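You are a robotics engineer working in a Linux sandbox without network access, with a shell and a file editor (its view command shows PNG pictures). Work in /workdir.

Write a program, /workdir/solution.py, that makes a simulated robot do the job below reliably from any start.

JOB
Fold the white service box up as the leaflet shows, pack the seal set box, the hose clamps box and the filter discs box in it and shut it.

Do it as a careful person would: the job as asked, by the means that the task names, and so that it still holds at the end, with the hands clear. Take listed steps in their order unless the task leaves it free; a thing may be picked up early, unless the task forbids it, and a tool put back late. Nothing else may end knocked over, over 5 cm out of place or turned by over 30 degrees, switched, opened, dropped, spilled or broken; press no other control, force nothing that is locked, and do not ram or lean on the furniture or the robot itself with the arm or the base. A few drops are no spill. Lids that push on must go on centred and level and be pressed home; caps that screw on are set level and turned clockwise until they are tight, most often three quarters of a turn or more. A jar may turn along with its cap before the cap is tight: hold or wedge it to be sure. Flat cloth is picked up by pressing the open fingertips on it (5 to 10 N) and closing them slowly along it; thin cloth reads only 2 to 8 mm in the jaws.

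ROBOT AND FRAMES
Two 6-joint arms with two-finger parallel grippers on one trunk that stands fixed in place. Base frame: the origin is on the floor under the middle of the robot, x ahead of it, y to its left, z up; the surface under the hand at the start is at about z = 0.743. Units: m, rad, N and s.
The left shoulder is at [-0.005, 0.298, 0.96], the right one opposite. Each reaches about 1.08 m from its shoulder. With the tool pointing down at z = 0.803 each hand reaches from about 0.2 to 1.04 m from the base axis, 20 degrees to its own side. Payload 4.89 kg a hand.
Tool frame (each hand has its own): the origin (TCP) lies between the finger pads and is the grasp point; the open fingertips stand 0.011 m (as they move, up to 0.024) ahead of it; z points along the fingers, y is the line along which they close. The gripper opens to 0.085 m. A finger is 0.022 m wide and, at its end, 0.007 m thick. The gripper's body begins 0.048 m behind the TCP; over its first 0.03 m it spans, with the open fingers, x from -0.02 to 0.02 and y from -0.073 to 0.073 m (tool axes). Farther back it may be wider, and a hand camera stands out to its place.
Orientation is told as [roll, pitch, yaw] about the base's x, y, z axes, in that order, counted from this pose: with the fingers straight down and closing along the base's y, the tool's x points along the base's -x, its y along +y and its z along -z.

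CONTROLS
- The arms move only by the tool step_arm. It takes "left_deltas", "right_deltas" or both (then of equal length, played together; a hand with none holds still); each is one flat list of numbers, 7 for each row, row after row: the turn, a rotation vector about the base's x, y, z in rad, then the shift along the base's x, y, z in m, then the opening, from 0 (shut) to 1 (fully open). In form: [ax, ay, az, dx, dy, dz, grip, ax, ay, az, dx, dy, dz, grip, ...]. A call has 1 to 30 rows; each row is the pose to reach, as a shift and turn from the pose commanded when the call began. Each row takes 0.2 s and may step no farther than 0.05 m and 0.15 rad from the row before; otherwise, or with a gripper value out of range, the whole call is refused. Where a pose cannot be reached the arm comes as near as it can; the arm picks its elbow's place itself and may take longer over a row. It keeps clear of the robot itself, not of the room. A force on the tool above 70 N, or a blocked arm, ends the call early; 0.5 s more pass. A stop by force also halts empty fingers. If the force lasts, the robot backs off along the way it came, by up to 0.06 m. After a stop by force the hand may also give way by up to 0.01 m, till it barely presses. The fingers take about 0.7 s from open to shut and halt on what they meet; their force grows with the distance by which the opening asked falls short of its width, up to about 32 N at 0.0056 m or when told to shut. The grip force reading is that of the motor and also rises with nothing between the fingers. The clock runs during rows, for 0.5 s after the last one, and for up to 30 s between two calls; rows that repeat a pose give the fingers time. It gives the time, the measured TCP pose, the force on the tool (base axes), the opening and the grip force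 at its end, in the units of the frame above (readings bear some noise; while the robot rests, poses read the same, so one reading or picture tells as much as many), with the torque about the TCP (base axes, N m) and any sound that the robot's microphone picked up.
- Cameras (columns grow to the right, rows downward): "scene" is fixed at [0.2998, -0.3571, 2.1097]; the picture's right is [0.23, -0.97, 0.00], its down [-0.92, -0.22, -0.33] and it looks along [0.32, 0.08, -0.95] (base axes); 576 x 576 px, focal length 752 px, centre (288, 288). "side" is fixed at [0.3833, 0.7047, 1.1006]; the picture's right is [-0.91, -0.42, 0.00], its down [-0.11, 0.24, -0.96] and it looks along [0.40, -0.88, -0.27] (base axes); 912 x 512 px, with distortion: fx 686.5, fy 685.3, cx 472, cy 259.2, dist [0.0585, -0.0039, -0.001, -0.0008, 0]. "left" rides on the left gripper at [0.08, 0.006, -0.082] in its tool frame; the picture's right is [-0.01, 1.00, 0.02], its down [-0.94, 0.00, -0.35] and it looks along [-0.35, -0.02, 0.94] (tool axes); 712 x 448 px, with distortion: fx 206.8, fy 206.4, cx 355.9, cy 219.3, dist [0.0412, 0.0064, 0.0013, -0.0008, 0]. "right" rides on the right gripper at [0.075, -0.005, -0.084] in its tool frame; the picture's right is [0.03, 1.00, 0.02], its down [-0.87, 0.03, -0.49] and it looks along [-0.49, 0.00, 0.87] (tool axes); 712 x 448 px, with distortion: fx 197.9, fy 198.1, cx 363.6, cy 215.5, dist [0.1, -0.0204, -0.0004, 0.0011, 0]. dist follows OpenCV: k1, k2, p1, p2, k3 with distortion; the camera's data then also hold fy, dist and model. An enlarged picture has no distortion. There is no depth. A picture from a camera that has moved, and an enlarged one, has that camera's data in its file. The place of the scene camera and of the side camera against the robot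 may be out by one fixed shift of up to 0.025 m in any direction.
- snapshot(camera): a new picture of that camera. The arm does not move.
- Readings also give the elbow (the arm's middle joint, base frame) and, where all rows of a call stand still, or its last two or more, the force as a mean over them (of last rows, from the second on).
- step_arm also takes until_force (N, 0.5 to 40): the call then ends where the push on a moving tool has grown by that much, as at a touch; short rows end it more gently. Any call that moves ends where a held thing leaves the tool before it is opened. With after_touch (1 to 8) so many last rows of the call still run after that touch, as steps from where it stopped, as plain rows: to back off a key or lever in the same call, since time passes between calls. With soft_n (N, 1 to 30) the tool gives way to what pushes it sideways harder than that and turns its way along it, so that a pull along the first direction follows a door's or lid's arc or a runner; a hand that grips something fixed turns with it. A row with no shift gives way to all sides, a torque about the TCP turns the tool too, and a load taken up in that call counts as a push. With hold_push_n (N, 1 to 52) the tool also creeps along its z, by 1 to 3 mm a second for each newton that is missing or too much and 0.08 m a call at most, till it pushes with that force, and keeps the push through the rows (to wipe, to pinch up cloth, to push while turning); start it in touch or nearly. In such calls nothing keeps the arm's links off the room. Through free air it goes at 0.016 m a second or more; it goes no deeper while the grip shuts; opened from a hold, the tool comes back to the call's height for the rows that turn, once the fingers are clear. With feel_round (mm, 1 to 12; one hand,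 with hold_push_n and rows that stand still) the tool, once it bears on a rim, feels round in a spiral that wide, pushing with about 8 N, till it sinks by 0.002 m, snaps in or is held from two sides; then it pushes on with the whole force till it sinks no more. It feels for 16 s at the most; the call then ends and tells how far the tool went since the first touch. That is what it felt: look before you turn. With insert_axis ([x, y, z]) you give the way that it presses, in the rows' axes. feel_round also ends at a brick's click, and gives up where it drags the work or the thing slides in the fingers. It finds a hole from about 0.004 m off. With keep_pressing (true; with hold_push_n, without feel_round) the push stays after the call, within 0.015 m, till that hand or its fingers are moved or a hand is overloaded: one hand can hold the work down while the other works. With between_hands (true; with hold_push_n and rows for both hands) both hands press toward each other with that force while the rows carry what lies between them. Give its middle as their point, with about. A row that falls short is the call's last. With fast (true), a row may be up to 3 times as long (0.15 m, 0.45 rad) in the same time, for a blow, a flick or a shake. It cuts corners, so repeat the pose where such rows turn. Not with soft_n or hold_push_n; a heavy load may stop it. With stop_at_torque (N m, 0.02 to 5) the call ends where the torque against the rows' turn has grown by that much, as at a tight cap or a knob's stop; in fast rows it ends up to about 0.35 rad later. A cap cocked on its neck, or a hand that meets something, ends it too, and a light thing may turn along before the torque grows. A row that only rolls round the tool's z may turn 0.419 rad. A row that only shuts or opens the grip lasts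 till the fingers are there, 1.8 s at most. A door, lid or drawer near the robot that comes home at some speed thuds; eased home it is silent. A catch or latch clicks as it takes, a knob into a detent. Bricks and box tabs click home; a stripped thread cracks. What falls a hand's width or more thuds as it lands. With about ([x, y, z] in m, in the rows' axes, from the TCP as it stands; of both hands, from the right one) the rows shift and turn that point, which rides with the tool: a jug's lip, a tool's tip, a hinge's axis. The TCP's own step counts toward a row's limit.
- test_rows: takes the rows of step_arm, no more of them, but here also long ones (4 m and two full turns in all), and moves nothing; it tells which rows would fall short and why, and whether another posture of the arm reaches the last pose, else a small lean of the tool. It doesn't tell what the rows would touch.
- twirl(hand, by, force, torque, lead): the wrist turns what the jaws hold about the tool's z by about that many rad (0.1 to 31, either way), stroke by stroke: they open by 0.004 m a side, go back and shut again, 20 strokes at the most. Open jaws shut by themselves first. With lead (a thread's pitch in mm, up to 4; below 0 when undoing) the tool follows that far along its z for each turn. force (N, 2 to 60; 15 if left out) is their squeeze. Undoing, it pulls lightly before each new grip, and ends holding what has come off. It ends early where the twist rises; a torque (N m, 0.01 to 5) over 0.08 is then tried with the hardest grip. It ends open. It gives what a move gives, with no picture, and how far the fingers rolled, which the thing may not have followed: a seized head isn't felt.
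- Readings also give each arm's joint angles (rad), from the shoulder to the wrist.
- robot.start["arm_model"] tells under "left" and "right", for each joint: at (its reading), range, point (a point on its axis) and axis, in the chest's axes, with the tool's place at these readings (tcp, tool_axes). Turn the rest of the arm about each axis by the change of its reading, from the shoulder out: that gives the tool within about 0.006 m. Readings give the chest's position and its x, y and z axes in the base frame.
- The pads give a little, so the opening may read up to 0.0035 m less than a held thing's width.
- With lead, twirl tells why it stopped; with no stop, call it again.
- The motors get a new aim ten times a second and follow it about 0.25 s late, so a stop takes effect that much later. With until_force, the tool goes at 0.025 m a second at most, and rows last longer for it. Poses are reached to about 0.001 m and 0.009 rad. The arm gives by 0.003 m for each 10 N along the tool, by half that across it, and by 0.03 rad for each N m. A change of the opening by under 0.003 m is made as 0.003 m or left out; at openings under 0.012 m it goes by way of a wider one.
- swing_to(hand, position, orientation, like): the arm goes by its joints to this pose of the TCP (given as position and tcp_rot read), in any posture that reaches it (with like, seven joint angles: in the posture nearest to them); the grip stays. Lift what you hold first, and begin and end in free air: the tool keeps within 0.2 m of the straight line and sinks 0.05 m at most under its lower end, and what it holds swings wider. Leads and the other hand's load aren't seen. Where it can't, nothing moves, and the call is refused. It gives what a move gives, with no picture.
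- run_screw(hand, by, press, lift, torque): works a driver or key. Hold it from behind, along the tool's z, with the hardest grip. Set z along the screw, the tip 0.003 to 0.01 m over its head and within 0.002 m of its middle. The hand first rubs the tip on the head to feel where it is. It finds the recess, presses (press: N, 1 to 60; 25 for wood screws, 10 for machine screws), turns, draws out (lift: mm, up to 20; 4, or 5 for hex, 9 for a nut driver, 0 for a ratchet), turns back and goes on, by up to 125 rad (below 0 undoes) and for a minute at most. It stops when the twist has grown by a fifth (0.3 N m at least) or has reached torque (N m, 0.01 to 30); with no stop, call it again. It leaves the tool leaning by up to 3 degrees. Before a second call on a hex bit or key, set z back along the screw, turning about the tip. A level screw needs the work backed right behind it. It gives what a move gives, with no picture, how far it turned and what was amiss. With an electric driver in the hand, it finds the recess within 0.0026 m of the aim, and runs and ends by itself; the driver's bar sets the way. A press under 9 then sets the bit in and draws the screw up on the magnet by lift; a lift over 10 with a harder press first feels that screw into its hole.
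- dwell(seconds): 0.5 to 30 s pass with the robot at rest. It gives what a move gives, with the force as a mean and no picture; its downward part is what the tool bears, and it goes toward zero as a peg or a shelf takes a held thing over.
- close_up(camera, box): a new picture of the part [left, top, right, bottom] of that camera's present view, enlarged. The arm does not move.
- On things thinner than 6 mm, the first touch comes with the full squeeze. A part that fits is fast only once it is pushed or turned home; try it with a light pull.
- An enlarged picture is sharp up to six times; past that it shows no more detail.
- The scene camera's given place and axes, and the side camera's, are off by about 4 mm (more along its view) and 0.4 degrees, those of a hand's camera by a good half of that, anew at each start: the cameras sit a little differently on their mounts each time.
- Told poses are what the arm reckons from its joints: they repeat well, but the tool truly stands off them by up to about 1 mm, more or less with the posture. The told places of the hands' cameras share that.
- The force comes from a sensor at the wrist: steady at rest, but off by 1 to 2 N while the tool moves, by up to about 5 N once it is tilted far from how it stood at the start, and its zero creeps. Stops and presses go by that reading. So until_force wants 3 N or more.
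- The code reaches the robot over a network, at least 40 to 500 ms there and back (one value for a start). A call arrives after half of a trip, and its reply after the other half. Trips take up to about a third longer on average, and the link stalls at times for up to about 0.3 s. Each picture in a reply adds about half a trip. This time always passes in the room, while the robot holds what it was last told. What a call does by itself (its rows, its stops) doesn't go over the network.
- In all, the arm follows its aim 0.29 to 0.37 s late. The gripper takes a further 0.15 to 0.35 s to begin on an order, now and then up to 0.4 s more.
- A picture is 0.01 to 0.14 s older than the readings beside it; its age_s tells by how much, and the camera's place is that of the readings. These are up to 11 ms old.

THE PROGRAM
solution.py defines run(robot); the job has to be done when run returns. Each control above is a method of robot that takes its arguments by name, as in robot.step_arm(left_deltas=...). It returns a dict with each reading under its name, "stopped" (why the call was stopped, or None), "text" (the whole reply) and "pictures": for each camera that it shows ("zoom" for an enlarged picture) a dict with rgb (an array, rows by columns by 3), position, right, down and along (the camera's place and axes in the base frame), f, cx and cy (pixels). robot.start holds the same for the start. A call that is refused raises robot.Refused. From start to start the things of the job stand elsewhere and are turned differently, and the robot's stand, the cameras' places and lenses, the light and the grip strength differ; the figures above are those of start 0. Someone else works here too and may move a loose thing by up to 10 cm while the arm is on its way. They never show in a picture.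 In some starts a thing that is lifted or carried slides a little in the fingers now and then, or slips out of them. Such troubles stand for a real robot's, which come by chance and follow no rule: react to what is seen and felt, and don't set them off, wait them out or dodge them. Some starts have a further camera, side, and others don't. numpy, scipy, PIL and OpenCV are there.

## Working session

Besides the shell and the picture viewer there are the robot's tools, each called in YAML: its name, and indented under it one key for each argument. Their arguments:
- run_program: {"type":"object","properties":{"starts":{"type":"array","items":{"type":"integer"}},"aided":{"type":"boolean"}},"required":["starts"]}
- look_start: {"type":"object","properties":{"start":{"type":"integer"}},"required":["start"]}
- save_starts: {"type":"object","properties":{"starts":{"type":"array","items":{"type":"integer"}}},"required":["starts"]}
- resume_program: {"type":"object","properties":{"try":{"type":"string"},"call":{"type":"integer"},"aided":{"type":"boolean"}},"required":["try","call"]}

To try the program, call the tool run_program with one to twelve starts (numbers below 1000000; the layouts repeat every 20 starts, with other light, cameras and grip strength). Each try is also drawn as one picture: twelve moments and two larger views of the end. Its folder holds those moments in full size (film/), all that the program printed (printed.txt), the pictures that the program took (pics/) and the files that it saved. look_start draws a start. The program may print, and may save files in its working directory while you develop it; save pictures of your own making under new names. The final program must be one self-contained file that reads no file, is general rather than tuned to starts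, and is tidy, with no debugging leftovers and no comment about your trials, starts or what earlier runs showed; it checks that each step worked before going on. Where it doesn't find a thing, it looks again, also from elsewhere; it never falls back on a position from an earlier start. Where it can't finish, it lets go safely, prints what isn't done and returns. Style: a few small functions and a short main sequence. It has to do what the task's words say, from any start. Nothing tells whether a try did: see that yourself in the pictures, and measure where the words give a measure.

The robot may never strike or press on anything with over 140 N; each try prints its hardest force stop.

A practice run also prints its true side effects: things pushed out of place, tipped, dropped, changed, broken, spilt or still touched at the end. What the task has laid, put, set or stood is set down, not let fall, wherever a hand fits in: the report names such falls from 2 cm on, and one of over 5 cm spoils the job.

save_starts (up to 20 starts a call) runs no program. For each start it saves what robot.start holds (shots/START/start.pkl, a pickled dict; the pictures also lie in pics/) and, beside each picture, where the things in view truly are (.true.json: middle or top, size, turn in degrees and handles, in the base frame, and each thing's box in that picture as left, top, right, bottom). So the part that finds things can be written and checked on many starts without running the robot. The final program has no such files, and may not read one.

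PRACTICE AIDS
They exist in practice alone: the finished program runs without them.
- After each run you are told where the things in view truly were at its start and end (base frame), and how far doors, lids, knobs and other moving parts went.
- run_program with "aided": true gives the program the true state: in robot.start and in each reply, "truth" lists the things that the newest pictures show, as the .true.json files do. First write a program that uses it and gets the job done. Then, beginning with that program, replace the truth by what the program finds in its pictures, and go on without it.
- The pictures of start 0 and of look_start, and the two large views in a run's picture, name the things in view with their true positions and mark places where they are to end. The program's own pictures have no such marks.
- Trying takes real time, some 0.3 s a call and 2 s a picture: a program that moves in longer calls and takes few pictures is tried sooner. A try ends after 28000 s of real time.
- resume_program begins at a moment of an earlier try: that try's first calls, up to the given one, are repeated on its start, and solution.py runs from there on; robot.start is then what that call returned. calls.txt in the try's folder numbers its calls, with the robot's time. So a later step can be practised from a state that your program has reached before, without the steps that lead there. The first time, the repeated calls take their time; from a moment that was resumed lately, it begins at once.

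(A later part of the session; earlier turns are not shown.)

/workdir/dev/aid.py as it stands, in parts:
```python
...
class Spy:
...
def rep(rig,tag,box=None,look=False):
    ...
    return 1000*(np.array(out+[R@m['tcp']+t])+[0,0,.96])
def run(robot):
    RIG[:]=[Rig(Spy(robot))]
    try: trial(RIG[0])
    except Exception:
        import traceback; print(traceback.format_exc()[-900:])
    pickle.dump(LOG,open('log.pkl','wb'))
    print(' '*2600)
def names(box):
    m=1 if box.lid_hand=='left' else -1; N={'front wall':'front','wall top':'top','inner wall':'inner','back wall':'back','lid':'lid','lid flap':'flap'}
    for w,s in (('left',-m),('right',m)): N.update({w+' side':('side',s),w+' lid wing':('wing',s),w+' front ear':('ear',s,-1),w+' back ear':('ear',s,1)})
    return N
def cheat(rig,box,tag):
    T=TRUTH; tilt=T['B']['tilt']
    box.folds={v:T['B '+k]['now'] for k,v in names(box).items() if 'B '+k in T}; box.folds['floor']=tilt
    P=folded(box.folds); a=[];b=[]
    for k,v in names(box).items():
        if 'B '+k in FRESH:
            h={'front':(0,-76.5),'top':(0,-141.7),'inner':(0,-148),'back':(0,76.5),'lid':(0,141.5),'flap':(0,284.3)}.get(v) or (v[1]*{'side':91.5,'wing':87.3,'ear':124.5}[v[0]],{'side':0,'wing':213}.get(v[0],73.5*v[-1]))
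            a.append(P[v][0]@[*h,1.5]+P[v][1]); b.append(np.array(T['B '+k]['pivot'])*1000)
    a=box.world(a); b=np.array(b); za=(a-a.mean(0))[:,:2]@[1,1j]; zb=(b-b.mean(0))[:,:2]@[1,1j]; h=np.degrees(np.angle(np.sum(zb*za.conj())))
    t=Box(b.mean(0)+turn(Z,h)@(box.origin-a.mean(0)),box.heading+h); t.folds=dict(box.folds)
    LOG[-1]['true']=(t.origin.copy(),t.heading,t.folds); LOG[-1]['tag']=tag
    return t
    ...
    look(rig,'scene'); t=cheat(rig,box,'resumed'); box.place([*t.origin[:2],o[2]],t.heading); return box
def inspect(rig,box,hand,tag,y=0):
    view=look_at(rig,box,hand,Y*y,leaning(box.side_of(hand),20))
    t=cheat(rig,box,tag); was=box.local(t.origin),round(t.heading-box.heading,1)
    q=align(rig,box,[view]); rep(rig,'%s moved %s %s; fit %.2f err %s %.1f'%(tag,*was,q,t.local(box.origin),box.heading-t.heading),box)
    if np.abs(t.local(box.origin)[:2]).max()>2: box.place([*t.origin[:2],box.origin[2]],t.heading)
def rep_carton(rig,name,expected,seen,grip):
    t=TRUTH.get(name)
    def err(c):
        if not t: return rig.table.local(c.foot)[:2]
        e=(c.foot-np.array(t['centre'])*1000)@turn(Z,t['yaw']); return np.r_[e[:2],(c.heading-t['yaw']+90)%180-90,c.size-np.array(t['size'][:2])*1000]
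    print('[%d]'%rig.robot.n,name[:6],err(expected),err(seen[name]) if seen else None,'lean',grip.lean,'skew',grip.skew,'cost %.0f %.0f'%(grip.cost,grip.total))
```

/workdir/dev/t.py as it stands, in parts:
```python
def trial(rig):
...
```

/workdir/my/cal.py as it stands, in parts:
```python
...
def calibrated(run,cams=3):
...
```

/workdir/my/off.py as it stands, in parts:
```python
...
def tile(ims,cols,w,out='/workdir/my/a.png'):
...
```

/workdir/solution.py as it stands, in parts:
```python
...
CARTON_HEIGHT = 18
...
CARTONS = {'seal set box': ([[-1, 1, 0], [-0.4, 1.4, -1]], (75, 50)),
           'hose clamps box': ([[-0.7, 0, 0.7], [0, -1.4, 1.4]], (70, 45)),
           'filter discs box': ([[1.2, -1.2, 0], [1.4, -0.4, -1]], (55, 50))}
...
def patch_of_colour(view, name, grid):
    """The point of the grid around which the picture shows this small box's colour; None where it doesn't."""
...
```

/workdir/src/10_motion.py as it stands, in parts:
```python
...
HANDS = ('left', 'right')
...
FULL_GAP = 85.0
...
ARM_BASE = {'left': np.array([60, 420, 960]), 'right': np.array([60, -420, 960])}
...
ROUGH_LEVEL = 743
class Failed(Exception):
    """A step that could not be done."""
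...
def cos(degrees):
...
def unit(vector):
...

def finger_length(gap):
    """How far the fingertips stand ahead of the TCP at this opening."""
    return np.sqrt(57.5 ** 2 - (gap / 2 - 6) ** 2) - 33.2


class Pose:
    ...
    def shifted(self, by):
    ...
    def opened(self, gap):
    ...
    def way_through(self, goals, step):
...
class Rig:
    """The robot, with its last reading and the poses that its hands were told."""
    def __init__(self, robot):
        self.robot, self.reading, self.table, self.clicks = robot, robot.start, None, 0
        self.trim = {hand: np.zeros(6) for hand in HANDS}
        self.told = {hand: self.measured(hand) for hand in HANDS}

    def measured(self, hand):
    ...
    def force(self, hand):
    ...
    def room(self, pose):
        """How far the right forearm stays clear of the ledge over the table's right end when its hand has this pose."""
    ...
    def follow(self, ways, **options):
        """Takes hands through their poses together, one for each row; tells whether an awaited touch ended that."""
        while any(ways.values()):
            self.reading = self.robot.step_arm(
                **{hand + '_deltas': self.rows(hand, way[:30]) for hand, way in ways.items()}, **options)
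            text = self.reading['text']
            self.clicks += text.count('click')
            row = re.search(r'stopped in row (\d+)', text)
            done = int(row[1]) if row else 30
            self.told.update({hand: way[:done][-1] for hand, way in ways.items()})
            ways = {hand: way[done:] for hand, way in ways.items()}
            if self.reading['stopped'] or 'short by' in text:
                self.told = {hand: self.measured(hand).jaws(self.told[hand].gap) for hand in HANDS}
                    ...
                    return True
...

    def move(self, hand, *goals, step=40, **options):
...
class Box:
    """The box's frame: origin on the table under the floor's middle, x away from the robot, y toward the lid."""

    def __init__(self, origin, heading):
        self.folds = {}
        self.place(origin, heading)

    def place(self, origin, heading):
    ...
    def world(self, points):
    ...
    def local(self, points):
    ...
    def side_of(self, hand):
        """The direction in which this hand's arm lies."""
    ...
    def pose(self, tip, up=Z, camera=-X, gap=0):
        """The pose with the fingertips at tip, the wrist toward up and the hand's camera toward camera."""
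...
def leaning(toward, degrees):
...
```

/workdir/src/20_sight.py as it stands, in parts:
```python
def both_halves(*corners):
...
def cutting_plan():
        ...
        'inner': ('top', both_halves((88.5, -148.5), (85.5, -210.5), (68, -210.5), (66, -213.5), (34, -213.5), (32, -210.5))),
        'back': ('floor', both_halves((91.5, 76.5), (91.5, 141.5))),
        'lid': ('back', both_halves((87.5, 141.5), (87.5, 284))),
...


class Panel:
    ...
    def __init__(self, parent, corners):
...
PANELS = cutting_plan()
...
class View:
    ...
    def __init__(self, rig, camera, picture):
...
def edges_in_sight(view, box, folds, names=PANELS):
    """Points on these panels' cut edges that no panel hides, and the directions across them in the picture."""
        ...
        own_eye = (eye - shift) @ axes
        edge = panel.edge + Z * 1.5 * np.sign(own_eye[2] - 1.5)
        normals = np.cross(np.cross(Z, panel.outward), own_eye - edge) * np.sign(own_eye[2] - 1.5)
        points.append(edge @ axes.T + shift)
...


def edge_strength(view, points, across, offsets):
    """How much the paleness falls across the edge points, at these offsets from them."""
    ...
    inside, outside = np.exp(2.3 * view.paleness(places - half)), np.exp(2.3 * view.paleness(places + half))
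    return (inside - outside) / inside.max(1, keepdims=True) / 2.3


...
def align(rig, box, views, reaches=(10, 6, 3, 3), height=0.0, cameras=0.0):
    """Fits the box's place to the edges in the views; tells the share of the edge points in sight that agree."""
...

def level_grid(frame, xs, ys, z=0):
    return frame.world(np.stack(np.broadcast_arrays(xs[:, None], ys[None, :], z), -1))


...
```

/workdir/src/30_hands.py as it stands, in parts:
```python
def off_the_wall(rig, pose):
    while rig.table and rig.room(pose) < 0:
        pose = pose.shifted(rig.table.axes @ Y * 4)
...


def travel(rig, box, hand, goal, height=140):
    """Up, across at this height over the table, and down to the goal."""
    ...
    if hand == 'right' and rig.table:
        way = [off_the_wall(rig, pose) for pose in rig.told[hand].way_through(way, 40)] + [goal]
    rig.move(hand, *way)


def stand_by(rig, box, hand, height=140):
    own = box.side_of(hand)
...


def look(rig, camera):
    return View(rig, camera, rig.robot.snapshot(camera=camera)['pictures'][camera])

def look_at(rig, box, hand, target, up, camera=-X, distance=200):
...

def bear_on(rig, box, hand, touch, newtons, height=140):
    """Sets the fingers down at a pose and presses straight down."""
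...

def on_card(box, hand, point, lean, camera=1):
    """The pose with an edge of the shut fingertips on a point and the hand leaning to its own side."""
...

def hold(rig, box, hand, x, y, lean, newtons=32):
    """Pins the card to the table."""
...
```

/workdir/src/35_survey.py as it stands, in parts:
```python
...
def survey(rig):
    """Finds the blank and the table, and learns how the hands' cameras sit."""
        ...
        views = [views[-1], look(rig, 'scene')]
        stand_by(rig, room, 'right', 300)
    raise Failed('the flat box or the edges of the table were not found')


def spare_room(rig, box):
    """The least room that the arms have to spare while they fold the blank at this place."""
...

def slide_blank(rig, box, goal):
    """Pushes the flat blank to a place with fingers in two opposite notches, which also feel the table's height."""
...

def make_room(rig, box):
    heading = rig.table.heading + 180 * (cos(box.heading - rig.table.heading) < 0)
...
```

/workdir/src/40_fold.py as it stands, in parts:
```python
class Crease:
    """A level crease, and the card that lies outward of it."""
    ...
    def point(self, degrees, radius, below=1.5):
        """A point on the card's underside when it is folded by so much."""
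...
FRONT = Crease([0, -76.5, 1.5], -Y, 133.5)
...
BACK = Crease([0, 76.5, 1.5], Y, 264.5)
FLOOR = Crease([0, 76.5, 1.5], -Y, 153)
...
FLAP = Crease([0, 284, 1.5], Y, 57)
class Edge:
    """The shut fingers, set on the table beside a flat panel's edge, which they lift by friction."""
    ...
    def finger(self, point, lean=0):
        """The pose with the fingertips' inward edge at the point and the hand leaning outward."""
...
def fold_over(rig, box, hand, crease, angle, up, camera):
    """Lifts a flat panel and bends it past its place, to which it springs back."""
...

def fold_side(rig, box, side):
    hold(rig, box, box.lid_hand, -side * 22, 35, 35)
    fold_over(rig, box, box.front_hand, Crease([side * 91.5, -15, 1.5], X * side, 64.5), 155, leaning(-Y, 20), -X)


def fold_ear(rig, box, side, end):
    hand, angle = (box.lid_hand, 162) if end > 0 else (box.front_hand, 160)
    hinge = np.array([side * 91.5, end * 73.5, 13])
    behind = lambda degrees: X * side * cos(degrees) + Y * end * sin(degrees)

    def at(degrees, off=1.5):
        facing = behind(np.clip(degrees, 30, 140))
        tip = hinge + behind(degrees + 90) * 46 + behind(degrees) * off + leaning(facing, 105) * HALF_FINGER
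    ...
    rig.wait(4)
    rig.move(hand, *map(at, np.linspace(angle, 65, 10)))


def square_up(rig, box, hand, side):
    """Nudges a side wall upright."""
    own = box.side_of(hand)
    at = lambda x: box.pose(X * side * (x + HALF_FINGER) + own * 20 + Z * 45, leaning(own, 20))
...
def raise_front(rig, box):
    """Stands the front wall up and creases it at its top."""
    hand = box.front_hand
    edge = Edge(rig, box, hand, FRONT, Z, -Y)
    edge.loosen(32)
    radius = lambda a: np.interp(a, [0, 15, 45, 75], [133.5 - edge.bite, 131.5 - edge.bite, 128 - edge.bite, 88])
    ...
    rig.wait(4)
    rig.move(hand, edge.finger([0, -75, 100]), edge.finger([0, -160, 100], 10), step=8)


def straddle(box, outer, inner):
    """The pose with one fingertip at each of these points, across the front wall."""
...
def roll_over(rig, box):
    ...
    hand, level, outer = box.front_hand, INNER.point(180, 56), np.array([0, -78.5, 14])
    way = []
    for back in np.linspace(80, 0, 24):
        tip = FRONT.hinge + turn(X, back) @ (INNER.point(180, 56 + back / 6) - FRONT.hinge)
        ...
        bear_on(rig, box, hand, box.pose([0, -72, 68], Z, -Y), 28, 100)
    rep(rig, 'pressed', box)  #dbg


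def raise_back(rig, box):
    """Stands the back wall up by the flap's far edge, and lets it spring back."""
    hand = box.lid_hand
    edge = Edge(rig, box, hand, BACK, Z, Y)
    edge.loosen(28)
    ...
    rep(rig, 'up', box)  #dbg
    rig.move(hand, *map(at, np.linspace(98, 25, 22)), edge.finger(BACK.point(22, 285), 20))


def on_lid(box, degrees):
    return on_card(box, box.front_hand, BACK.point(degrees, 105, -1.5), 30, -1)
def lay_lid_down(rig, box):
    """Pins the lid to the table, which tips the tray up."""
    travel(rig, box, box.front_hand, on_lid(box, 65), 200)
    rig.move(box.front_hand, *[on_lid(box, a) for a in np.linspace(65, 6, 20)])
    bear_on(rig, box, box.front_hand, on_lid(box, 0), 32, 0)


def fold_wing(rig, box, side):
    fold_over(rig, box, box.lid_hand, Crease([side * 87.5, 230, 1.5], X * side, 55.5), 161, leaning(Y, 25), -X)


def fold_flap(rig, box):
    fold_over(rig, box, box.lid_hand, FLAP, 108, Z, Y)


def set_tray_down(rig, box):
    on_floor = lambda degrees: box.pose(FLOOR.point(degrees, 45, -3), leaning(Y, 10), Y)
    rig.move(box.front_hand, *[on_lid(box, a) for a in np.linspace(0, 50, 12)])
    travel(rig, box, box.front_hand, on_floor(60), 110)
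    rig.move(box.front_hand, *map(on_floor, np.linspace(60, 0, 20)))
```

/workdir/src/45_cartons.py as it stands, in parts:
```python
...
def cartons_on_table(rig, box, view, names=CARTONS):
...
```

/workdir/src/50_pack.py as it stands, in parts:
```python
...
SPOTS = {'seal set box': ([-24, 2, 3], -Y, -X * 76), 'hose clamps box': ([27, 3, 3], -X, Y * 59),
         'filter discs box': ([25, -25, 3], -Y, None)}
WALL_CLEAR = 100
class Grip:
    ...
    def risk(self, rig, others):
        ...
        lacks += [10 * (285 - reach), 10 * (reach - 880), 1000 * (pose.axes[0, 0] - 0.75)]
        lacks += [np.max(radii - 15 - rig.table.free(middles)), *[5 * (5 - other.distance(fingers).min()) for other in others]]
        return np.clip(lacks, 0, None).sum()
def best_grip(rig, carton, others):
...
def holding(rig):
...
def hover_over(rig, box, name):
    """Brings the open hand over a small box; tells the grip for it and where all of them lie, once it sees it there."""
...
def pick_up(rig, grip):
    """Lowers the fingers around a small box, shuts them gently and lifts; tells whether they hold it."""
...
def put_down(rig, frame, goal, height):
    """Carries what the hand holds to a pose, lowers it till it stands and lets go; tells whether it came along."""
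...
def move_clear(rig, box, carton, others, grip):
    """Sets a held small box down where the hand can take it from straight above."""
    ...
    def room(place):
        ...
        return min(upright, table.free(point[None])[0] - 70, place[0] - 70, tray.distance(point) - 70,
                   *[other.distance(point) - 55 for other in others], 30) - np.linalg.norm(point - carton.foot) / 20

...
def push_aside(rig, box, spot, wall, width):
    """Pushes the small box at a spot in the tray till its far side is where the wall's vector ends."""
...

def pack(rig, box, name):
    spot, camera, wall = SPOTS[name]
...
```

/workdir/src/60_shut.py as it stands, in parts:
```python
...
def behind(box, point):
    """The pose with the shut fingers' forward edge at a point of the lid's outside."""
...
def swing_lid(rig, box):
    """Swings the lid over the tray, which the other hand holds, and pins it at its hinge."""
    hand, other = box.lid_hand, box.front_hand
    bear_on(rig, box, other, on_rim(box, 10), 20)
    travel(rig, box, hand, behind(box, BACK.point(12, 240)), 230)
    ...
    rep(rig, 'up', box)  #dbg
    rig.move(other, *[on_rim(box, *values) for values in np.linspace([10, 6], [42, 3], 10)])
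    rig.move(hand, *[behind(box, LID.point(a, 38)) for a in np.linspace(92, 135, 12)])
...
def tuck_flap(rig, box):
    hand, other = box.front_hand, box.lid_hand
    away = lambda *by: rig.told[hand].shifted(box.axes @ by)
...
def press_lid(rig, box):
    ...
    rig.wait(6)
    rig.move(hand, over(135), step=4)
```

```bash
cd /workdir; python3 - <<'E'
p='/workdir/src/20_sight.py'; s=open(p).read()
s=s.replace('''        edge = panel.edge + Z * 1.5 * np.sign(own_eye[2] - 1.5)
''','''        edge = panel.edge + Z * 1.5 * np.tanh(2 * unit(own_eye - panel.hinge)[2])
''')
s=s.replace('''def level_grid(''','''def family(name):
    """A panel and those that hang on it."""
    return [name, *[member for child, panel in PANELS.items() if panel.parent == name for member in family(child)]]


def agreement(view, box, folds, names):
    """How well the picture shows the edges of these panels where these folds put them, from 0 to 1."""
    strength = edge_strength(view, *edges_in_sight(view, box, folds, names), np.array([-1.2, 0, 1.2]))
    strength = np.tanh(strength.clip(0).mean(1) / 0.1)
    return np.nansum(strength) / (np.isfinite(strength).sum() + 12)


def measure_fold(view, box, name, angles):
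    names = [name] if name[0] == 'side' else family(name)
    box.folds[name] = max(angles, key=lambda angle: agreement(view, box, {**box.folds, name: angle}, names))


def level_grid(''')
open(p,'w').write(s)
E
cat > my/fm.py <<'E'
import sys; sys.path.insert(0,'/workdir/my')
from cal import *
S=[('side',1),('side',-1)]; EF=[('ear',1,-1),('ear',-1,-1)]; EB=[('ear',1,1),('ear',-1,1)]; W=[('wing',1),('wing',-1),'flap']
WH={'flat':S+['front','back'],'side':S+EF,'ears':S+EF,'back ears':S+EB,'held':['front','back'],'front':['front','top','inner'],'tray':['front','inner'],'back':['back','lid'],'laid':W,'wings':W,'ready':['back','lid']+W}
for run in sys.argv[1:]:
    lev,rig,V=calibrated(run)
    for v in V:
        if v.e.get('tag') not in list(WH): continue
        o,h,f=v.e['true']; b=Box(o,h); b.folds=dict(f); align(v.rig,b,[v]); out=[]; t0=time.time()
        for n in WH[v.e['tag']]:
            names=[n] if n[0]=='side' else family(n); A=np.arange(-45,125,1.5) if n[0]=='ear' else np.arange(0,125,1.5)
            sc=np.array([agreement(v,b,{**f,n:a},names) for a in A]); a=A[sc.argmax()]
            out.append('%s %.0f/%.0f(%.2f %.2f)%s'%(''.join(map(str,n)),a,f[n],sc.max(),sc[abs(A-a)>12].max(),'!' if abs(a-f[n])>5 else ''))
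        print(run[-2:],v.e['tag'],Box(o,h).local(b.origin)[:2],' '.join(out))
E
python3 my/fm.py 046_start15 046_start16
```

```text
15 flat [ 0.2 -0.5] side1 0/0(0.70 0.62) side-1 0/0(0.70 0.70) front 0/0(0.76 0.40) back 0/-0(0.90 0.33)
15 side [-0.1 -0.3] side1 88/88(0.68 0.30) side-1 34/0(0.60 0.54)! ear1-1 -27/-22(0.37 0.35)! ear-1-1 10/0(0.59 0.53)!
15 side [ 0.  -0.8] side1 88/88(0.66 0.28) side-1 90/89(0.62 0.30) ear1-1 -26/-22(0.40 0.35) ear-1-1 -26/-26(0.70 0.27)
15 ears [-0.2 -0.8] side1 86/84(0.64 0.32) side-1 87/86(0.61 0.31) ear1-1 88/82(0.48 0.22)! ear-1-1 81/82(0.58 0.21)
15 back ears [-0.9 -0.2] side1 90/89(0.56 0.29) side-1 93/90(0.48 0.22) ear11 92/92(0.50 0.13) ear-11 92/90(0.39 0.23)
15 held [-0.1 -0.2] front 0/-0(0.85 0.61) back 0/0(0.82 0.26)
15 front [ 1.5 -0.3] front 51/50(0.67 0.26) top 40/40(0.71 0.51) inner 6/7(0.71 0.22)
15 tray [-0.8 -0.9] front 90/90(0.66 0.25) inner 86/96(0.72 0.72)!
15 held [ 0.  -0.7] front 90/90(0.42 0.35) back 0/0(0.88 0.32)
15 back [-0.5  1.1] back 34/30(0.66 0.29) lid 8/-0(0.78 0.28)!
15 laid [-0.5 -0.9] wing1 2/0(0.73 0.46) wing-1 2/0(0.73 0.61) flap 2/1(0.79 0.55)
15 wings [-0.1 -1.2] wing1 98/95(0.47 0.38) wing-1 96/96(0.63 0.13) flap 63/62(0.78 0.40)
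15 ready [-1.3 -0.2] back 28/27(0.76 0.37) lid 6/5(0.75 0.38) wing1 93/95(0.66 0.44) wing-1 92/96(0.50 0.23) flap 62/62(0.80 0.75)
16 flat [ 0.5 -0.4] side1 0/0(0.69 0.67) side-1 0/0(0.69 0.69) front 0/0(0.82 0.42) back 0/-0(0.88 0.30)
16 side [0.1 0.1] side1 88/87(0.66 0.24) side-1 0/0(0.69 0.68) ear1-1 -28/-18(0.22 0.20)! ear-1-1 2/0(0.68 0.63)
16 side [ 0.6 -0.1] side1 88/87(0.63 0.22) side-1 90/88(0.65 0.17) ear1-1 -22/-18(0.25 0.21) ear-1-1 -22/-24(0.63 0.20)
16 ears [0.7 0. ] side1 84/82(0.64 0.22) side-1 84/84(0.65 0.21) ear1-1 82/82(0.35 0.18) ear-1-1 82/82(0.29 0.15)
16 back ears [ 0.2 -0.3] side1 88/88(0.57 0.26) side-1 92/90(0.65 0.16) ear11 92/92(0.66 0.21) ear-11 88/90(0.61 0.17)
16 held [0.4 0.2] front 0/0(0.84 0.55) back 0/0(0.79 0.26)
16 front [ 1.6 -0. ] front 51/51(0.51 0.24) top 38/37(0.53 0.28) inner 9/10(0.53 0.11)
16 tray [-0.   1.1] front 52/52(0.62 0.27) inner 72/70(0.61 0.48)
16 held [ 0.7 -0.5] front 84/46(0.30 0.17)! back 0/0(0.89 0.51)
16 back [ 1.  -3.7] back 90/23(0.46 0.42)! lid 4/19(0.65 0.22)!
16 laid [0.9 0. ] wing1 0/0(0.72 0.42) wing-1 0/0(0.73 0.55) flap 0/0(0.78 0.50)
16 wings [0.8 0.1] wing1 98/96(0.55 0.20) wing-1 92/96(0.56 0.07) flap 62/61(0.66 0.16)
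16 ready [-0.9  0.9] back 0/23(0.42 0.40)! lid 42/5(0.37 0.37)! wing1 98/96(0.47 0.27) wing-1 98/96(0.50 0.12) flap 116/61(0.07 0.06)!
```

```bash
cd /workdir; cp -r src keep/src_050; python3 - <<'E'
def edit(p,*pairs):
    p='/workdir/src/'+p; s=open(p).read()
    for a,b in pairs:
        if isinstance(a,tuple):
            i=s.index(a[0]); j=s.index(a[1],i) if a[1] else len(s); s=s[:i]+b+s[j:]
        else:
            assert a in s,(p,a); s=s.replace(a,b)
    open(p,'w').write(s)
open('/workdir/my/ed.py','w').write('''def edit(p,*pairs):
    p='/workdir/'+p if '/' in p else '/workdir/src/'+p; s=open(p).read()
    for a,b in pairs:
        if isinstance(a,tuple):
            i=s.index(a[0]); j=s.index(a[1],i) if a[1] else len(s); s=s[:i]+b+s[j:]
        else:
            assert a in s,(p,a); s=s.replace(a,b)
    open(p,'w').write(s)
''')
edit('10_motion.py',
("self.robot, self.reading, self.table, self.clicks = robot, robot.start, None, 0","self.robot, self.reading, self.table = robot, robot.start, None"),
("            self.clicks += text.count('click')\n",""),
('''    def __init__(self, origin, heading):
        self.folds = {}
''','''    def __init__(self, origin, heading, folds=()):
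        self.folds = dict(folds)
'''),
('''def finger_length(gap):''','''def other(hand):
    return HANDS[hand == 'left']


def finger_length(gap):'''))
edit('20_sight.py',("'back': ('floor',","'back': (None,"),
(("def measure_fold(","def level_grid"),'''def measure_fold(view, box, name):
    """The angle of a panel's crease that fits the picture best."""
    names, expected = [name] if name[0] == 'side' else family(name), box.folds[name]
    angles = np.arange(-42 if name[0] == 'ear' else 0, 116, 2)
    fits = np.array([agreement(view, box, {**box.folds, name: angle}, names) for angle in angles])
    fits += 0.06 * np.exp(-((angles - expected) / 15) ** 2)
    near = np.abs(angles - angles[fits.argmax()]) < 7
    return np.average(angles[near], weights=(fits[near] - 0.8 * fits.max()).clip(0))


'''))
edit('30_hands.py',(("def stand_by","def look(rig"),'''def stand_by(rig, box, hand):
    own = box.side_of(hand)
    travel(rig, box, hand, box.pose(Y * 85 + own * 305 + Z * 230, leaning(own, 15)), 230)


'''),
("way_through(way, 40)] + [goal]","way_through(way, 40)]"),
("rig.room(pose) < 0","rig.room(pose) < -2"),
(("def bear_on","def on_card"),'''def inspect(rig, box, hand, y=0, expected=()):
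    """Looks at the box from above, finds its place anew and measures the folds that are expected to have changed."""
    box.folds.update(expected)
    for lean, distance, least in ((20, 200, 0.5), (25, 300, 0.5), (14, 240, 0.33)):
        view = look_at(rig, box, hand, np.array([0, y, 25]), leaning(box.side_of(hand), lean), -X, distance)
        guess = search_around(rig, box, view, 105 if distance > 250 else 0)
        for name in expected:
            guess.folds[name] = measure_fold(view, guess, name)
        fit = align(rig, guess, [view], (6, 3, 3))
        rep_box(rig, box, guess, expected, fit)  #dbg
        if fit > 0.33:
            box.place(guess.origin, guess.heading)
        if fit > least:
            box.folds = guess.folds
            return view
    raise Failed('the box was lost from sight')


def search_around(rig, box, view, spread):
    """The place, within so much of the box's last one, that fits the picture best."""
    shifts = np.arange(-spread, spread + 1, 35)
    guesses = [Box(box.world([x, y, 0]), box.heading, box.folds) for x in shifts for y in shifts]
    return max(guesses, key=lambda guess: align(rig, guess, [view], (24, 24, 16, 10, 6, 4) if spread else (10, 6, 4)))


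def bear_on(rig, box, hand, touch, newtons, height=140):
    """Sets the fingers down at a pose and presses straight down."""
    travel(rig, box, hand, touch.shifted(Z * 10), height)
    free = rig.force(hand)
    rig.move(hand, touch.shifted(-Z * newtons / 5), step=3)
    for _ in range(4):
        spare = rig.force(hand) - free - Z * newtons
        if np.abs(spare).max() < 4:
            return
        rig.move(hand, rig.told[hand].shifted(spare / [5, 5, 3]), step=2)


'''),
(("def hold(",None),'''def hold(rig, box, hand, pose, y=0):
    """Pins the card to the table, unless the hand does so already, and has the other hand see that it stayed."""
    there = np.linalg.norm(rig.measured(hand).wrist - pose.wrist) < 12
    if there and rig.force(hand)[2] > 20:
        return
    if not there:
        stand_by(rig, box, other(hand))
    bear_on(rig, box, hand, pose, 32, 0 if there else 140)
    origin = box.origin
    inspect(rig, box, other(hand), y)
    if np.linalg.norm(box.origin - origin) > 10:
        raise Failed('the box has moved')


def hold_floor(rig, box, hand, x, y, lean):
    hold(rig, box, hand, on_card(box, hand, [x, y, 3], lean))
'''))
edit('35_survey.py',
("        stand_by(rig, room, 'right', 300)\n","        look_at(rig, room, 'right', -Y * 350, Z, -X, 300)\n"),
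(("def spare_room","def slide_blank"),'''def spare_room(rig, box, cartons):
    """The least room that the arms have to spare while they fold the blank at this place."""
    wrists = {box.lid_hand: both_halves((190, 125), (164, 342), (0, 500)),
              box.front_hand: both_halves((190, -125), (0, -290), (0, 100))}
    flat = lambda points: box.world(np.column_stack([points, np.zeros(len(points))]))
    reaches = np.concatenate([np.hypot(*(flat(wrists[hand]) - ARM_BASE[hand]).T[:2]) for hand in HANDS])
    rooms = (reaches - 280, 900 - reaches, [rig.room(box.pose([x, y, 70])) for x, y in wrists['right']],
             rig.table.free(flat([(220, y) for y in range(-170, 330, 50)])),
             -rig.table.local(flat([(0, -240), (0, 370)]))[:, 1],
             *[carton.distance(flat([(0, -227)])) - 15 for carton in cartons])
    box.rooms = np.array([min(room) for room in rooms])  #dbg
    return np.concatenate(rooms).min()


'''),
(("def make_room",None),'''def make_room(rig, box, views):
    """Slides the blank to where the arms have the most room for folding it."""
    cartons = cartons_on_table(rig, box, views[-1]).values()
    heading = rig.table.heading + 180 * (cos(box.heading - rig.table.heading) < 0)
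    places = [Box(rig.table.world([x, y, 0]), heading) for x in (120, 180, 200, 220) for y in range(-650, -250, 10)]
    goal, first = max(places, key=lambda place: spare_room(rig, place, cartons)), Box(box.origin, box.heading)
    print('goal', rig.table.local(goal.origin), goal.rooms)  #dbg
    for _ in range(4):
        slide_blank(rig, box, goal)
        first.origin[2] = rig.table.origin[2] = box.origin[2]
        align(rig, first, views, (4, 3, 3, 3), cameras=3)
        stand_by(rig, box, box.lid_hand)
        inspect(rig, box, box.front_hand, 40)
        if np.linalg.norm(box.origin - goal.origin) < 8 and cos(box.heading - goal.heading) > cos(3):
            return
    raise Failed('the flat box could not be slid into place')
'''))
edit('40_fold.py',
(("def fold_side","    hinge = np.array"),'''def fold_side(rig, box, side):
    hold_floor(rig, box, box.lid_hand, -side * 22, 35, 35)
    fold_over(rig, box, box.front_hand, Crease([side * 91.5, -15, 1.5], X * side, 64.5), 155, leaning(-Y, 20), -X)
    inspect(rig, box, box.front_hand, 0, {('side', side): 88, ('ear', side, 1): -22, ('ear', side, -1): -22})
    return box.folds['side', side] > 78


def fold_ear(rig, box, side, end):
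    """Sweeps an ear round into the tray, low down, so that it springs back to stand square."""
    hand, angle = box.lid_hand if end > 0 else box.front_hand, 166 if box.folds['ear', side, end] > 60 else 161
    hold_floor(rig, box, other(hand), *((0, -10, 25) if end > 0 else (0, 35, 35)))
'''),
('''    rig.move(hand, *map(at, np.linspace(angle, 65, 10)))
''','''    rig.move(hand, *map(at, np.linspace(angle, 65, 10)))
    if end > 0:
        square_up(rig, box, hand, side)
    inspect(rig, box, hand, end * 30, {('side', side): 85 + 4 * end, ('ear', side, end): 93})
    return box.folds['ear', side, end] > 87
'''),
('''    hand = box.front_hand
    edge = Edge(rig, box, hand, FRONT, Z, -Y)''','''    hand = box.front_hand
    hold_floor(rig, box, box.lid_hand, 0, 30, 25)
    edge = Edge(rig, box, hand, FRONT, Z, -Y)'''),
('''edge.finger([0, -160, 100], 10), step=8)
''','''edge.finger([0, -160, 100], 10), step=8)
    inspect(rig, box, hand, -40, {'front': 51, 'top': 45, 'inner': 4})
    return box.folds['front'] > 40 and box.folds['top'] + box.folds['inner'] > 35
'''),
('''    way = []
''','''    hold_floor(rig, box, box.lid_hand, 0, 30, 25)
    way = []
'''),
('''    rep(rig, 'pressed', box)  #dbg
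''','''    rep(rig, 'pressed', box)  #dbg
    inspect(rig, box, hand, -40, {'front': 90, 'top': 90, 'inner': 90})
    if box.folds['front'] < 80:
        return False
    box.folds.update(dict.fromkeys(['front', 'top', 'inner', ('side', 1), ('side', -1), ('ear', 1, -1), ('ear', -1, -1)], 90))
    return True
'''),
('''    edge = Edge(rig, box, hand, BACK, Z, Y)''','''    hold(rig, box, box.front_hand, box.pose([0, 0, 3], leaning(-Y, 10)), 150)
    edge = Edge(rig, box, hand, BACK, Z, Y)'''),
('''edge.finger(BACK.point(22, 285), 20))
''','''edge.finger(BACK.point(22, 285), 20))
    inspect(rig, box, hand, 120, {'back': 27})
    return box.folds['back'] > 14
'''),
(("    bear_on(rig, box, box.front_hand, on_lid(box, 0), 32, 0)",None),'''    bear_on(rig, box, box.front_hand, on_lid(box, 0), 32, 0)
    box.folds['floor'] = max(box.folds['back'], box.folds.get('floor', 0))
    inspect(rig, box, box.lid_hand, 230, {'back': 0})
    return box.folds['back'] < 8


def fold_wing(rig, box, side):
    hold(rig, box, box.front_hand, on_lid(box, 0), 230)
    fold_over(rig, box, box.lid_hand, Crease([side * 87.5, 230, 1.5], X * side, 55.5), 161, leaning(Y, 25), -X)
    inspect(rig, box, box.lid_hand, 230, {('wing', side): 95})
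    return box.folds['wing', side] > 86


def fold_flap(rig, box):
    """Creases the flap short of square, so that it will spring against the front wall and keep the lid shut."""
    hold(rig, box, box.front_hand, on_lid(box, 0), 230)
    fold_over(rig, box, box.lid_hand, FLAP, 108, Z, Y)
    inspect(rig, box, box.lid_hand, 230, {'flap': 62})
    return box.folds['flap'] > 48


def set_tray_down(rig, box):
    on_floor = lambda degrees: box.pose(FLOOR.point(degrees, 45, -3), leaning(Y, 10), Y)
    stand_by(rig, box, box.lid_hand)
    if rig.force(box.front_hand)[2] > 10:
        rig.move(box.front_hand, *[on_lid(box, a) for a in np.linspace(0, 50, 12)])
    travel(rig, box, box.front_hand, on_floor(60), 110)
    rig.move(box.front_hand, *map(on_floor, np.linspace(60, 0, 20)))
    stand_by(rig, box, box.front_hand)
    inspect(rig, box, box.lid_hand, 100, {'floor': 0, 'back': 26, 'lid': 5})
    return box.folds['floor'] < 8
'''),
('''    travel(rig, box, box.front_hand, on_lid(box, 65), 200)''','''    stand_by(rig, box, box.lid_hand)
    travel(rig, box, box.front_hand, on_lid(box, 65), 200)'''))
edit('50_pack.py',(("def pack(",None),'''def in_tray(rig, box, name):
    view = inspect(rig, box, 'right', 40 * box.side_of('left')[1])
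    floor = level_grid(box, np.arange(-84, 85, 3), np.arange(-63, 67, 3), 3 + CARTON_HEIGHT)
    return patch_of_colour(view, name, floor) is not None


def pack(rig, box, name):
    spot, camera, wall = SPOTS[name]
    stand_by(rig, box, 'left')
    for _ in range(3):
        carton, others = hover_over(rig, box, name)
        grip = best_grip(rig, carton, others)
        if not pick_up(rig, grip):
            continue
        if not grip.direct:
            move_clear(rig, box, carton, others, grip)
            continue
        width, height = rig.measured('right').gap + 1.5, WALL_CLEAR if box.lid_hand == 'left' else 240
        if put_down(rig, box, box.pose(spot + Z * 3.5, Z, camera), height) and wall is not None:
            push_aside(rig, box, np.array(spot), wall, width)
        return in_tray(rig, box, name)
    return False
'''),
("*[5 * (5 - other.distance(fingers).min()) for other in others]","*[5 * (5 - thing.distance(fingers).min()) for thing in others]"),
("*[other.distance(point) - 55 for other in others]","*[thing.distance(point) - 55 for thing in others]"))
edit('60_shut.py',("hand, other = box.lid_hand, box.front_hand","hand, holder = box.lid_hand, box.front_hand"),("hand, other = box.front_hand, box.lid_hand","hand, holder = box.front_hand, box.lid_hand"),
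("box, other,","box, holder,"),("rig.move(other","rig.move(holder"),("{other:","{holder:"),
('''    rig.move(hand, over(135), step=4)
''','''    rig.move(hand, over(135), step=4)


def lid_rise(rig, box):
    """How far the lid's front stands over the front wall, from the box's outline as seen from behind."""
    stand_by(rig, box, box.front_hand)
    view = look_at(rig, box, box.lid_hand, np.array([0, 100, 20]), leaning(Y, 35), Y, 130)
    rim, rises = box.world([(x, -78, 68) for x in range(-60, 61, 10)]), np.arange(-10.0, 110)
    strength = np.nan_to_num(np.nanmedian(edge_strength(view, rim, np.tile(Z, (len(rim), 1)), rises), 0))
    return rises[np.argmax(strength > max(0.6 * strength.max(), 0.05))] if strength.max() > 0.05 else np.inf


def shut(rig, box):
    stand_by(rig, box, box.front_hand)
    inspect(rig, box, box.lid_hand, 60, {name: box.folds[name] for name in ('back', 'lid')})
    stand_by(rig, box, box.lid_hand)
    swing_lid(rig, box)
    tuck_flap(rig, box)
    press_lid(rig, box)
    rise = lid_rise(rig, box)
    rep(rig, 'rise %s' % rise, box)  #dbg
    return abs(rise) < 7
'''))
edit('20_sight.py',("inside.max(1, keepdims=True)","np.fmax.reduce(inside, 1, keepdims=True)"))
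open('/workdir/src/70_main.py','w').write('''

STEPS = [*[('raise a side wall', fold_side, side) for side in (1, -1)],
         *[('fold an ear in', fold_ear, side, end) for end in (-1, 1) for side in (1, -1)],
         ('raise the front wall', raise_front), ('lock the inner wall', roll_over),
         ('raise the back wall', raise_back), ('lay the lid down', lay_lid_down),
         *[('fold a wing in', fold_wing, side) for side in (1, -1)],
         ('fold the flap in', fold_flap), ('set the tray down', set_tray_down),
         *[('pack the ' + name, pack, name) for name in CARTONS], ('shut the lid', shut)]


def insist(rig, box, what, step, *details):
    """Does a step until it is seen to have worked."""
    for _ in range(4):
        try:
            if step(rig, box, *details):
                return
            print(f'The try to {what} did not work.')
        except Failed as trouble:
            print(f'The try to {what} broke off: {trouble}.')
    raise Failed(f'could not {what}')


def let_go(rig):
    """Sets down what the right hand holds and lifts both hands clear."""
    if holding(rig) and rig.measured('right').gap > 14:
        rig.move('right', rig.told['right'].shifted(-Z * 250), step=5, until_force=4)
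    for hand in HANDS:
        loose = rig.told[hand].opened(min(rig.measured(hand).gap + 10, FULL_GAP))
        rig.move(hand, loose, loose)
        travel(rig, Box([0, 0, ROUGH_LEVEL], 0), hand, loose.shifted(Z * max(0, ROUGH_LEVEL + 230 - loose.tip[2])))


def run(robot):
    rig, left = Rig(robot), list(STEPS)
    RIG[:] = [rig]  #dbg
    try:
        box, views = survey(rig)
        make_room(rig, box, views)
        while left:
            insist(rig, box, *left[0])
            left.pop(0)
    except (Failed, robot.Refused) as trouble:
        print(f'Stopped: {trouble}. Not done: ' + ', '.join(step[0] for step in left) + '.')
    let_go(rig)
''')
s=open('/workdir/dev/aid.py').read()
a=s.index("def run(robot):"); b=s.index("def names(box)")
s=s[:a]+'''main=run
def run(robot):
    robot=Spy(robot)
    try:
        if trial: RIG[:]=[Rig(robot)]; trial(RIG[0])
        else: main(robot)
        for c in ('scene',): robot.snapshot(camera=c)
        if 'B' in TRUTH:
            b=Box(np.array(TRUTH['B']['centre'])*1000,TRUTH['B']['yaw']); rep(RIG[0],'END')
    except Exception:
        import traceback; print('CRASH',traceback.format_exc()[-900:])
    pickle.dump(LOG,open('log.pkl','wb'))
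    print(' '*2600)
'''+s[b:]
a=s.index("def inspect("); b=s.index("def rep_carton")
s=s[:a]+'''def rep_box(rig,box,guess,expected,fit):
    LOG[-1]['est']=(guess.origin.copy(),guess.heading,dict(guess.folds)); LOG[-1]['prior']=(box.origin.copy(),box.heading,dict(box.folds),list(expected))
    t=cheat(rig,Box(box.origin,box.heading),'look') if 'B' in TRUTH else None
    nm=lambda n:''.join(map(str,n))
    if t: print('[%d] look fit %.2f moved %s err %s %.1f'%(rig.robot.n,fit,box.local(guess.origin)[:2],t.local(guess.origin)[:2],guess.heading-t.heading),*['%s %.0f/%.0f'%(nm(n),guess.folds[n],t.folds.get(n,np.nan)) for n in expected],*[(k[:4],t.local(np.array(FRESH[k]['centre'])*1000).round().tolist(),round(FRESH[k]['yaw']-t.heading)) for k in CARTONS if k in FRESH and np.abs(t.local(np.array(FRESH[k]['centre'])*1000)).max()<90])
    else: print('[%d] look fit %.2f moved %s'%(rig.robot.n,fit,box.local(guess.origin)[:2]),*['%s %.0f'%(nm(n),guess.folds[n]) for n in expected])
'''+s[b:]
s=s.replace("box.folds['floor']=tilt","box.folds['floor']=tilt; box.folds['back']=box.folds.get('back',0)-tilt")
open('/workdir/dev/aid.py','w').write(s)
E
echo "trial=None" > dev/t.py; ./d.sh; python3 -m pyflakes solution.py 2>/dev/null | head; python3 -c "import solution"
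```

```text
(no output)
```

run_program:
  starts: [30,31]
  aided: true

```text
start 30: the program ran to its end; ended at 984 s after 328 calls; force stops 0; side effects: kit pack lid is still touched; picture: runs/051_start30/film.png
truly, at the start (base frame, m): white service box middle [0.613, -0.114, 0.74], turned -22.0 degrees; seal set box middle [0.791, -0.306, 0.747], turned -178.0 degrees; white service box inside top [0.614, -0.113, 0.741], turned -22.0 degrees; hose clamps box middle [0.858, -0.426, 0.747], turned -174.0 degrees; filter discs box middle [0.665, -0.498, 0.747], turned 36.0 degrees; white service box left back ear middle [0.538, 0.028, 0.74], turned to 0.0 degrees (shut 90.0, open 0.0); white service box left lid wing middle [0.593, 0.129, 0.74], turned to 0.0 degrees (shut 90.0, open 0.0); white service box back wall middle [0.655, -0.013, 0.74], turned to -0.0 degrees (shut 90.0, open 0.0); white service box left side middle [0.499, -0.067, 0.74], turned to -0.0 degrees (shut 90.0, open 0.0); white service box lid middle [0.695, 0.083, 0.74], turned to -0.0 degrees (shut 90.0, open 0.0); white service box inner wall middle [0.544, -0.281, 0.74], turned to -0.0 degrees (shut 90.0, open 0.0); white service box lid flap middle [0.733, 0.175, 0.74], turned to -0.0 degrees (shut 90.0, open 0.0); white service box wall top middle [0.558, -0.248, 0.74], turned to -0.0 degrees (shut 90.0, open 0.0); white service box left front ear middle [0.46, -0.162, 0.74], turned to -0.0 degrees (shut 90.0, open 0.0); white service box right back ear middle [0.767, -0.067, 0.74], turned to 0.0 degrees (shut 90.0, open 0.0); white service box right lid wing middle [0.799, 0.043, 0.74], turned to 0.0 degrees (shut 90.0, open 0.0)
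truly, at the end (base frame, m): white service box middle [0.597, 0.086, 0.74], turned 0.0 degrees; seal set box middle [0.551, 0.087, 0.75], turned -89.0 degrees; white service box inside top [0.597, 0.087, 0.741], turned 0.0 degrees; hose clamps box middle [0.626, 0.119, 0.75], turned 180.0 degrees; filter discs box middle [0.623, 0.059, 0.75], turned 89.0 degrees; white service box wall top middle [0.598, 0.012, 0.806], turned to 80.7 degrees (shut 90.0, open 0.0); white service box inner wall middle [0.598, 0.016, 0.774], turned to 98.6 degrees (shut 90.0, open 0.0); white service box lid flap middle [0.598, 0.019, 0.771], turned to 88.2 degrees (shut 90.0, open 0.0); white service box back wall middle [0.597, 0.162, 0.773], turned to 90.4 degrees (shut 90.0, open 0.0); white service box front wall middle [0.598, 0.009, 0.773], turned to 89.6 degrees (shut 90.0, open 0.0); white service box lid middle [0.597, 0.09, 0.802], turned to 92.0 degrees (shut 90.0, open 0.0); white service box left front ear middle [0.536, 0.012, 0.773], turned to 89.6 degrees (shut 90.0, open 0.0); white service box right back ear middle [0.659, 0.157, 0.773], turned to 93.4 degrees (shut 90.0, open 0.0); white service box right front ear middle [0.66, 0.013, 0.773], turned to 89.6 degrees (shut 90.0, open 0.0); white service box left back ear middle [0.535, 0.157, 0.773], turned to 92.8 degrees (shut 90.0, open 0.0); white service box left lid wing middle [0.512, 0.087, 0.777], turned to 94.5 degrees (shut 90.0, open 0.0)
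truly, parts that move: white service box left back ear turns from 90 (shut) to 0 (open) degrees: 0 at the start, -45.6 to 160.6 on the way, 92.8 at the end; white service box left lid wing turns from 90 (shut) to 0 (open) degrees: 0 at the start, 0 to 160.4 on the way, 94.5 at the end; white service box back wall turns from 90 (shut) to 0 (open) degrees: -0 at the start, -0 to 90.5 on the way, 90.4 at the end; white service box left side turns from 90 (shut) to 0 (open) degrees: -0 at the start, -0 to 151.4 on the way, 89.6 at the end; white service box lid turns from 90 (shut) to 0 (open) degrees: -0 at the start, -0 to 92 on the way, 92 at the end; white service box inner wall turns from 90 (shut) to 0 (open) degrees: -0 at the start, -0.3 to 104.3 on the way, 98.6 at the end; white service box lid flap turns from 90 (shut) to 0 (open) degrees: -0 at the start, -0 to 109.9 on the way, 88.2 at the end; white service box wall top turns from 90 (shut) to 0 (open) degrees: -0 at the start, -0.7 to 96.9 on the way, 80.7 at the end

start 31: the program ran to its end; ended at 1048 s after 361 calls; force stops 0; side effects: kit seals broken; kit clamps broken; kit discs broken; kit pack lid is still touched; picture: runs/051_start31/film.png
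truly, at the start (base frame, m): white service box middle [0.69, 0.122, 0.745], turned -8.0 degrees; seal set box middle [0.711, -0.23, 0.753], turned -87.0 degrees; white service box inside top [0.691, 0.123, 0.746], turned -8.0 degrees; hose clamps box middle [0.804, -0.129, 0.753], turned -159.0 degrees; filter discs box middle [0.865, -0.046, 0.752], turned 101.0 degrees; white service box left back ear middle [0.583, 0.241, 0.745], turned to 0.0 degrees (shut 90.0, open 0.0); white service box left side middle [0.568, 0.14, 0.745], turned to -0.0 degrees (shut 90.0, open 0.0); white service box left lid wing middle [0.611, 0.352, 0.745], turned to 0.0 degrees (shut 90.0, open 0.0); white service box left front ear middle [0.553, 0.038, 0.745], turned to -0.0 degrees (shut 90.0, open 0.0); white service box inner wall middle [0.664, -0.057, 0.745], turned to -0.0 degrees (shut 90.0, open 0.0); white service box back wall middle [0.706, 0.23, 0.745], turned to -0.0 degrees (shut 90.0, open 0.0); white service box wall top middle [0.669, -0.022, 0.745], turned to -0.0 degrees (shut 90.0, open 0.0); white service box lid middle [0.721, 0.333, 0.745], turned to -0.0 degrees (shut 90.0, open 0.0); white service box front wall middle [0.675, 0.013, 0.745], turned to -0.0 degrees (shut 90.0, open 0.0)
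truly, at the end (base frame, m): white service box middle [0.589, 0.127, 0.745], turned 10.0 degrees; seal set box middle [0.536, 0.118, 0.756], turned 101.0 degrees; white service box inside top [0.589, 0.129, 0.746], turned 10.0 degrees; hose clamps box middle [0.61, 0.168, 0.756], turned -169.0 degrees; filter discs box middle [0.619, 0.107, 0.755], turned 101.0 degrees; white service box wall top middle [0.602, 0.055, 0.81], turned to 89.2 degrees (shut 90.0, open 0.0); white service box inner wall middle [0.602, 0.059, 0.778], turned to 90.2 degrees (shut 90.0, open 0.0); white service box back wall middle [0.575, 0.202, 0.777], turned to 90.2 degrees (shut 90.0, open 0.0); white service box lid flap middle [0.601, 0.062, 0.775], turned to 87.7 degrees (shut 90.0, open 0.0); white service box front wall middle [0.603, 0.052, 0.777], turned to 89.6 degrees (shut 90.0, open 0.0); white service box lid middle [0.588, 0.132, 0.806], turned to 92.5 degrees (shut 90.0, open 0.0); white service box left front ear middle [0.541, 0.044, 0.777], turned to 89.6 degrees (shut 90.0, open 0.0); white service box right back ear middle [0.637, 0.209, 0.777], turned to 92.6 degrees (shut 90.0, open 0.0); white service box left back ear middle [0.515, 0.187, 0.777], turned to 92.6 degrees (shut 90.0, open 0.0); white service box right front ear middle [0.663, 0.066, 0.777], turned to 89.6 degrees (shut 90.0, open 0.0); white service box left lid wing middle [0.505, 0.114, 0.782], turned to 96.0 degrees (shut 90.0, open 0.0)
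truly, parts that move: white service box left back ear turns from 90 (shut) to 0 (open) degrees: 0 at the start, -35.9 to 159.8 on the way, 92.6 at the end; white service box left side turns from 90 (shut) to 0 (open) degrees: -0 at the start, -0 to 149 on the way, 89.5 at the end; white service box left lid wing turns from 90 (shut) to 0 (open) degrees: 0 at the start, 0 to 163.3 on the way, 96 at the end; white service box left front ear turns from 90 (shut) to 0 (open) degrees: -0 at the start, -36 to 159.6 on the way, 89.6 at the end; white service box inner wall turns from 90 (shut) to 0 (open) degrees: -0 at the start, -0.2 to 105.3 on the way, 90.2 at the end; white service box back wall turns from 90 (shut) to 0 (open) degrees: -0 at the start, -0 to 90.5 on the way, 90.2 at the end; white service box wall top turns from 90 (shut) to 0 (open) degrees: -0 at the start, -0.5 to 97.2 on the way, 89.2 at the end; white service box lid turns from 90 (shut) to 0 (open) degrees: -0 at the start, -0 to 92.5 on the way, 92.5 at the end
```

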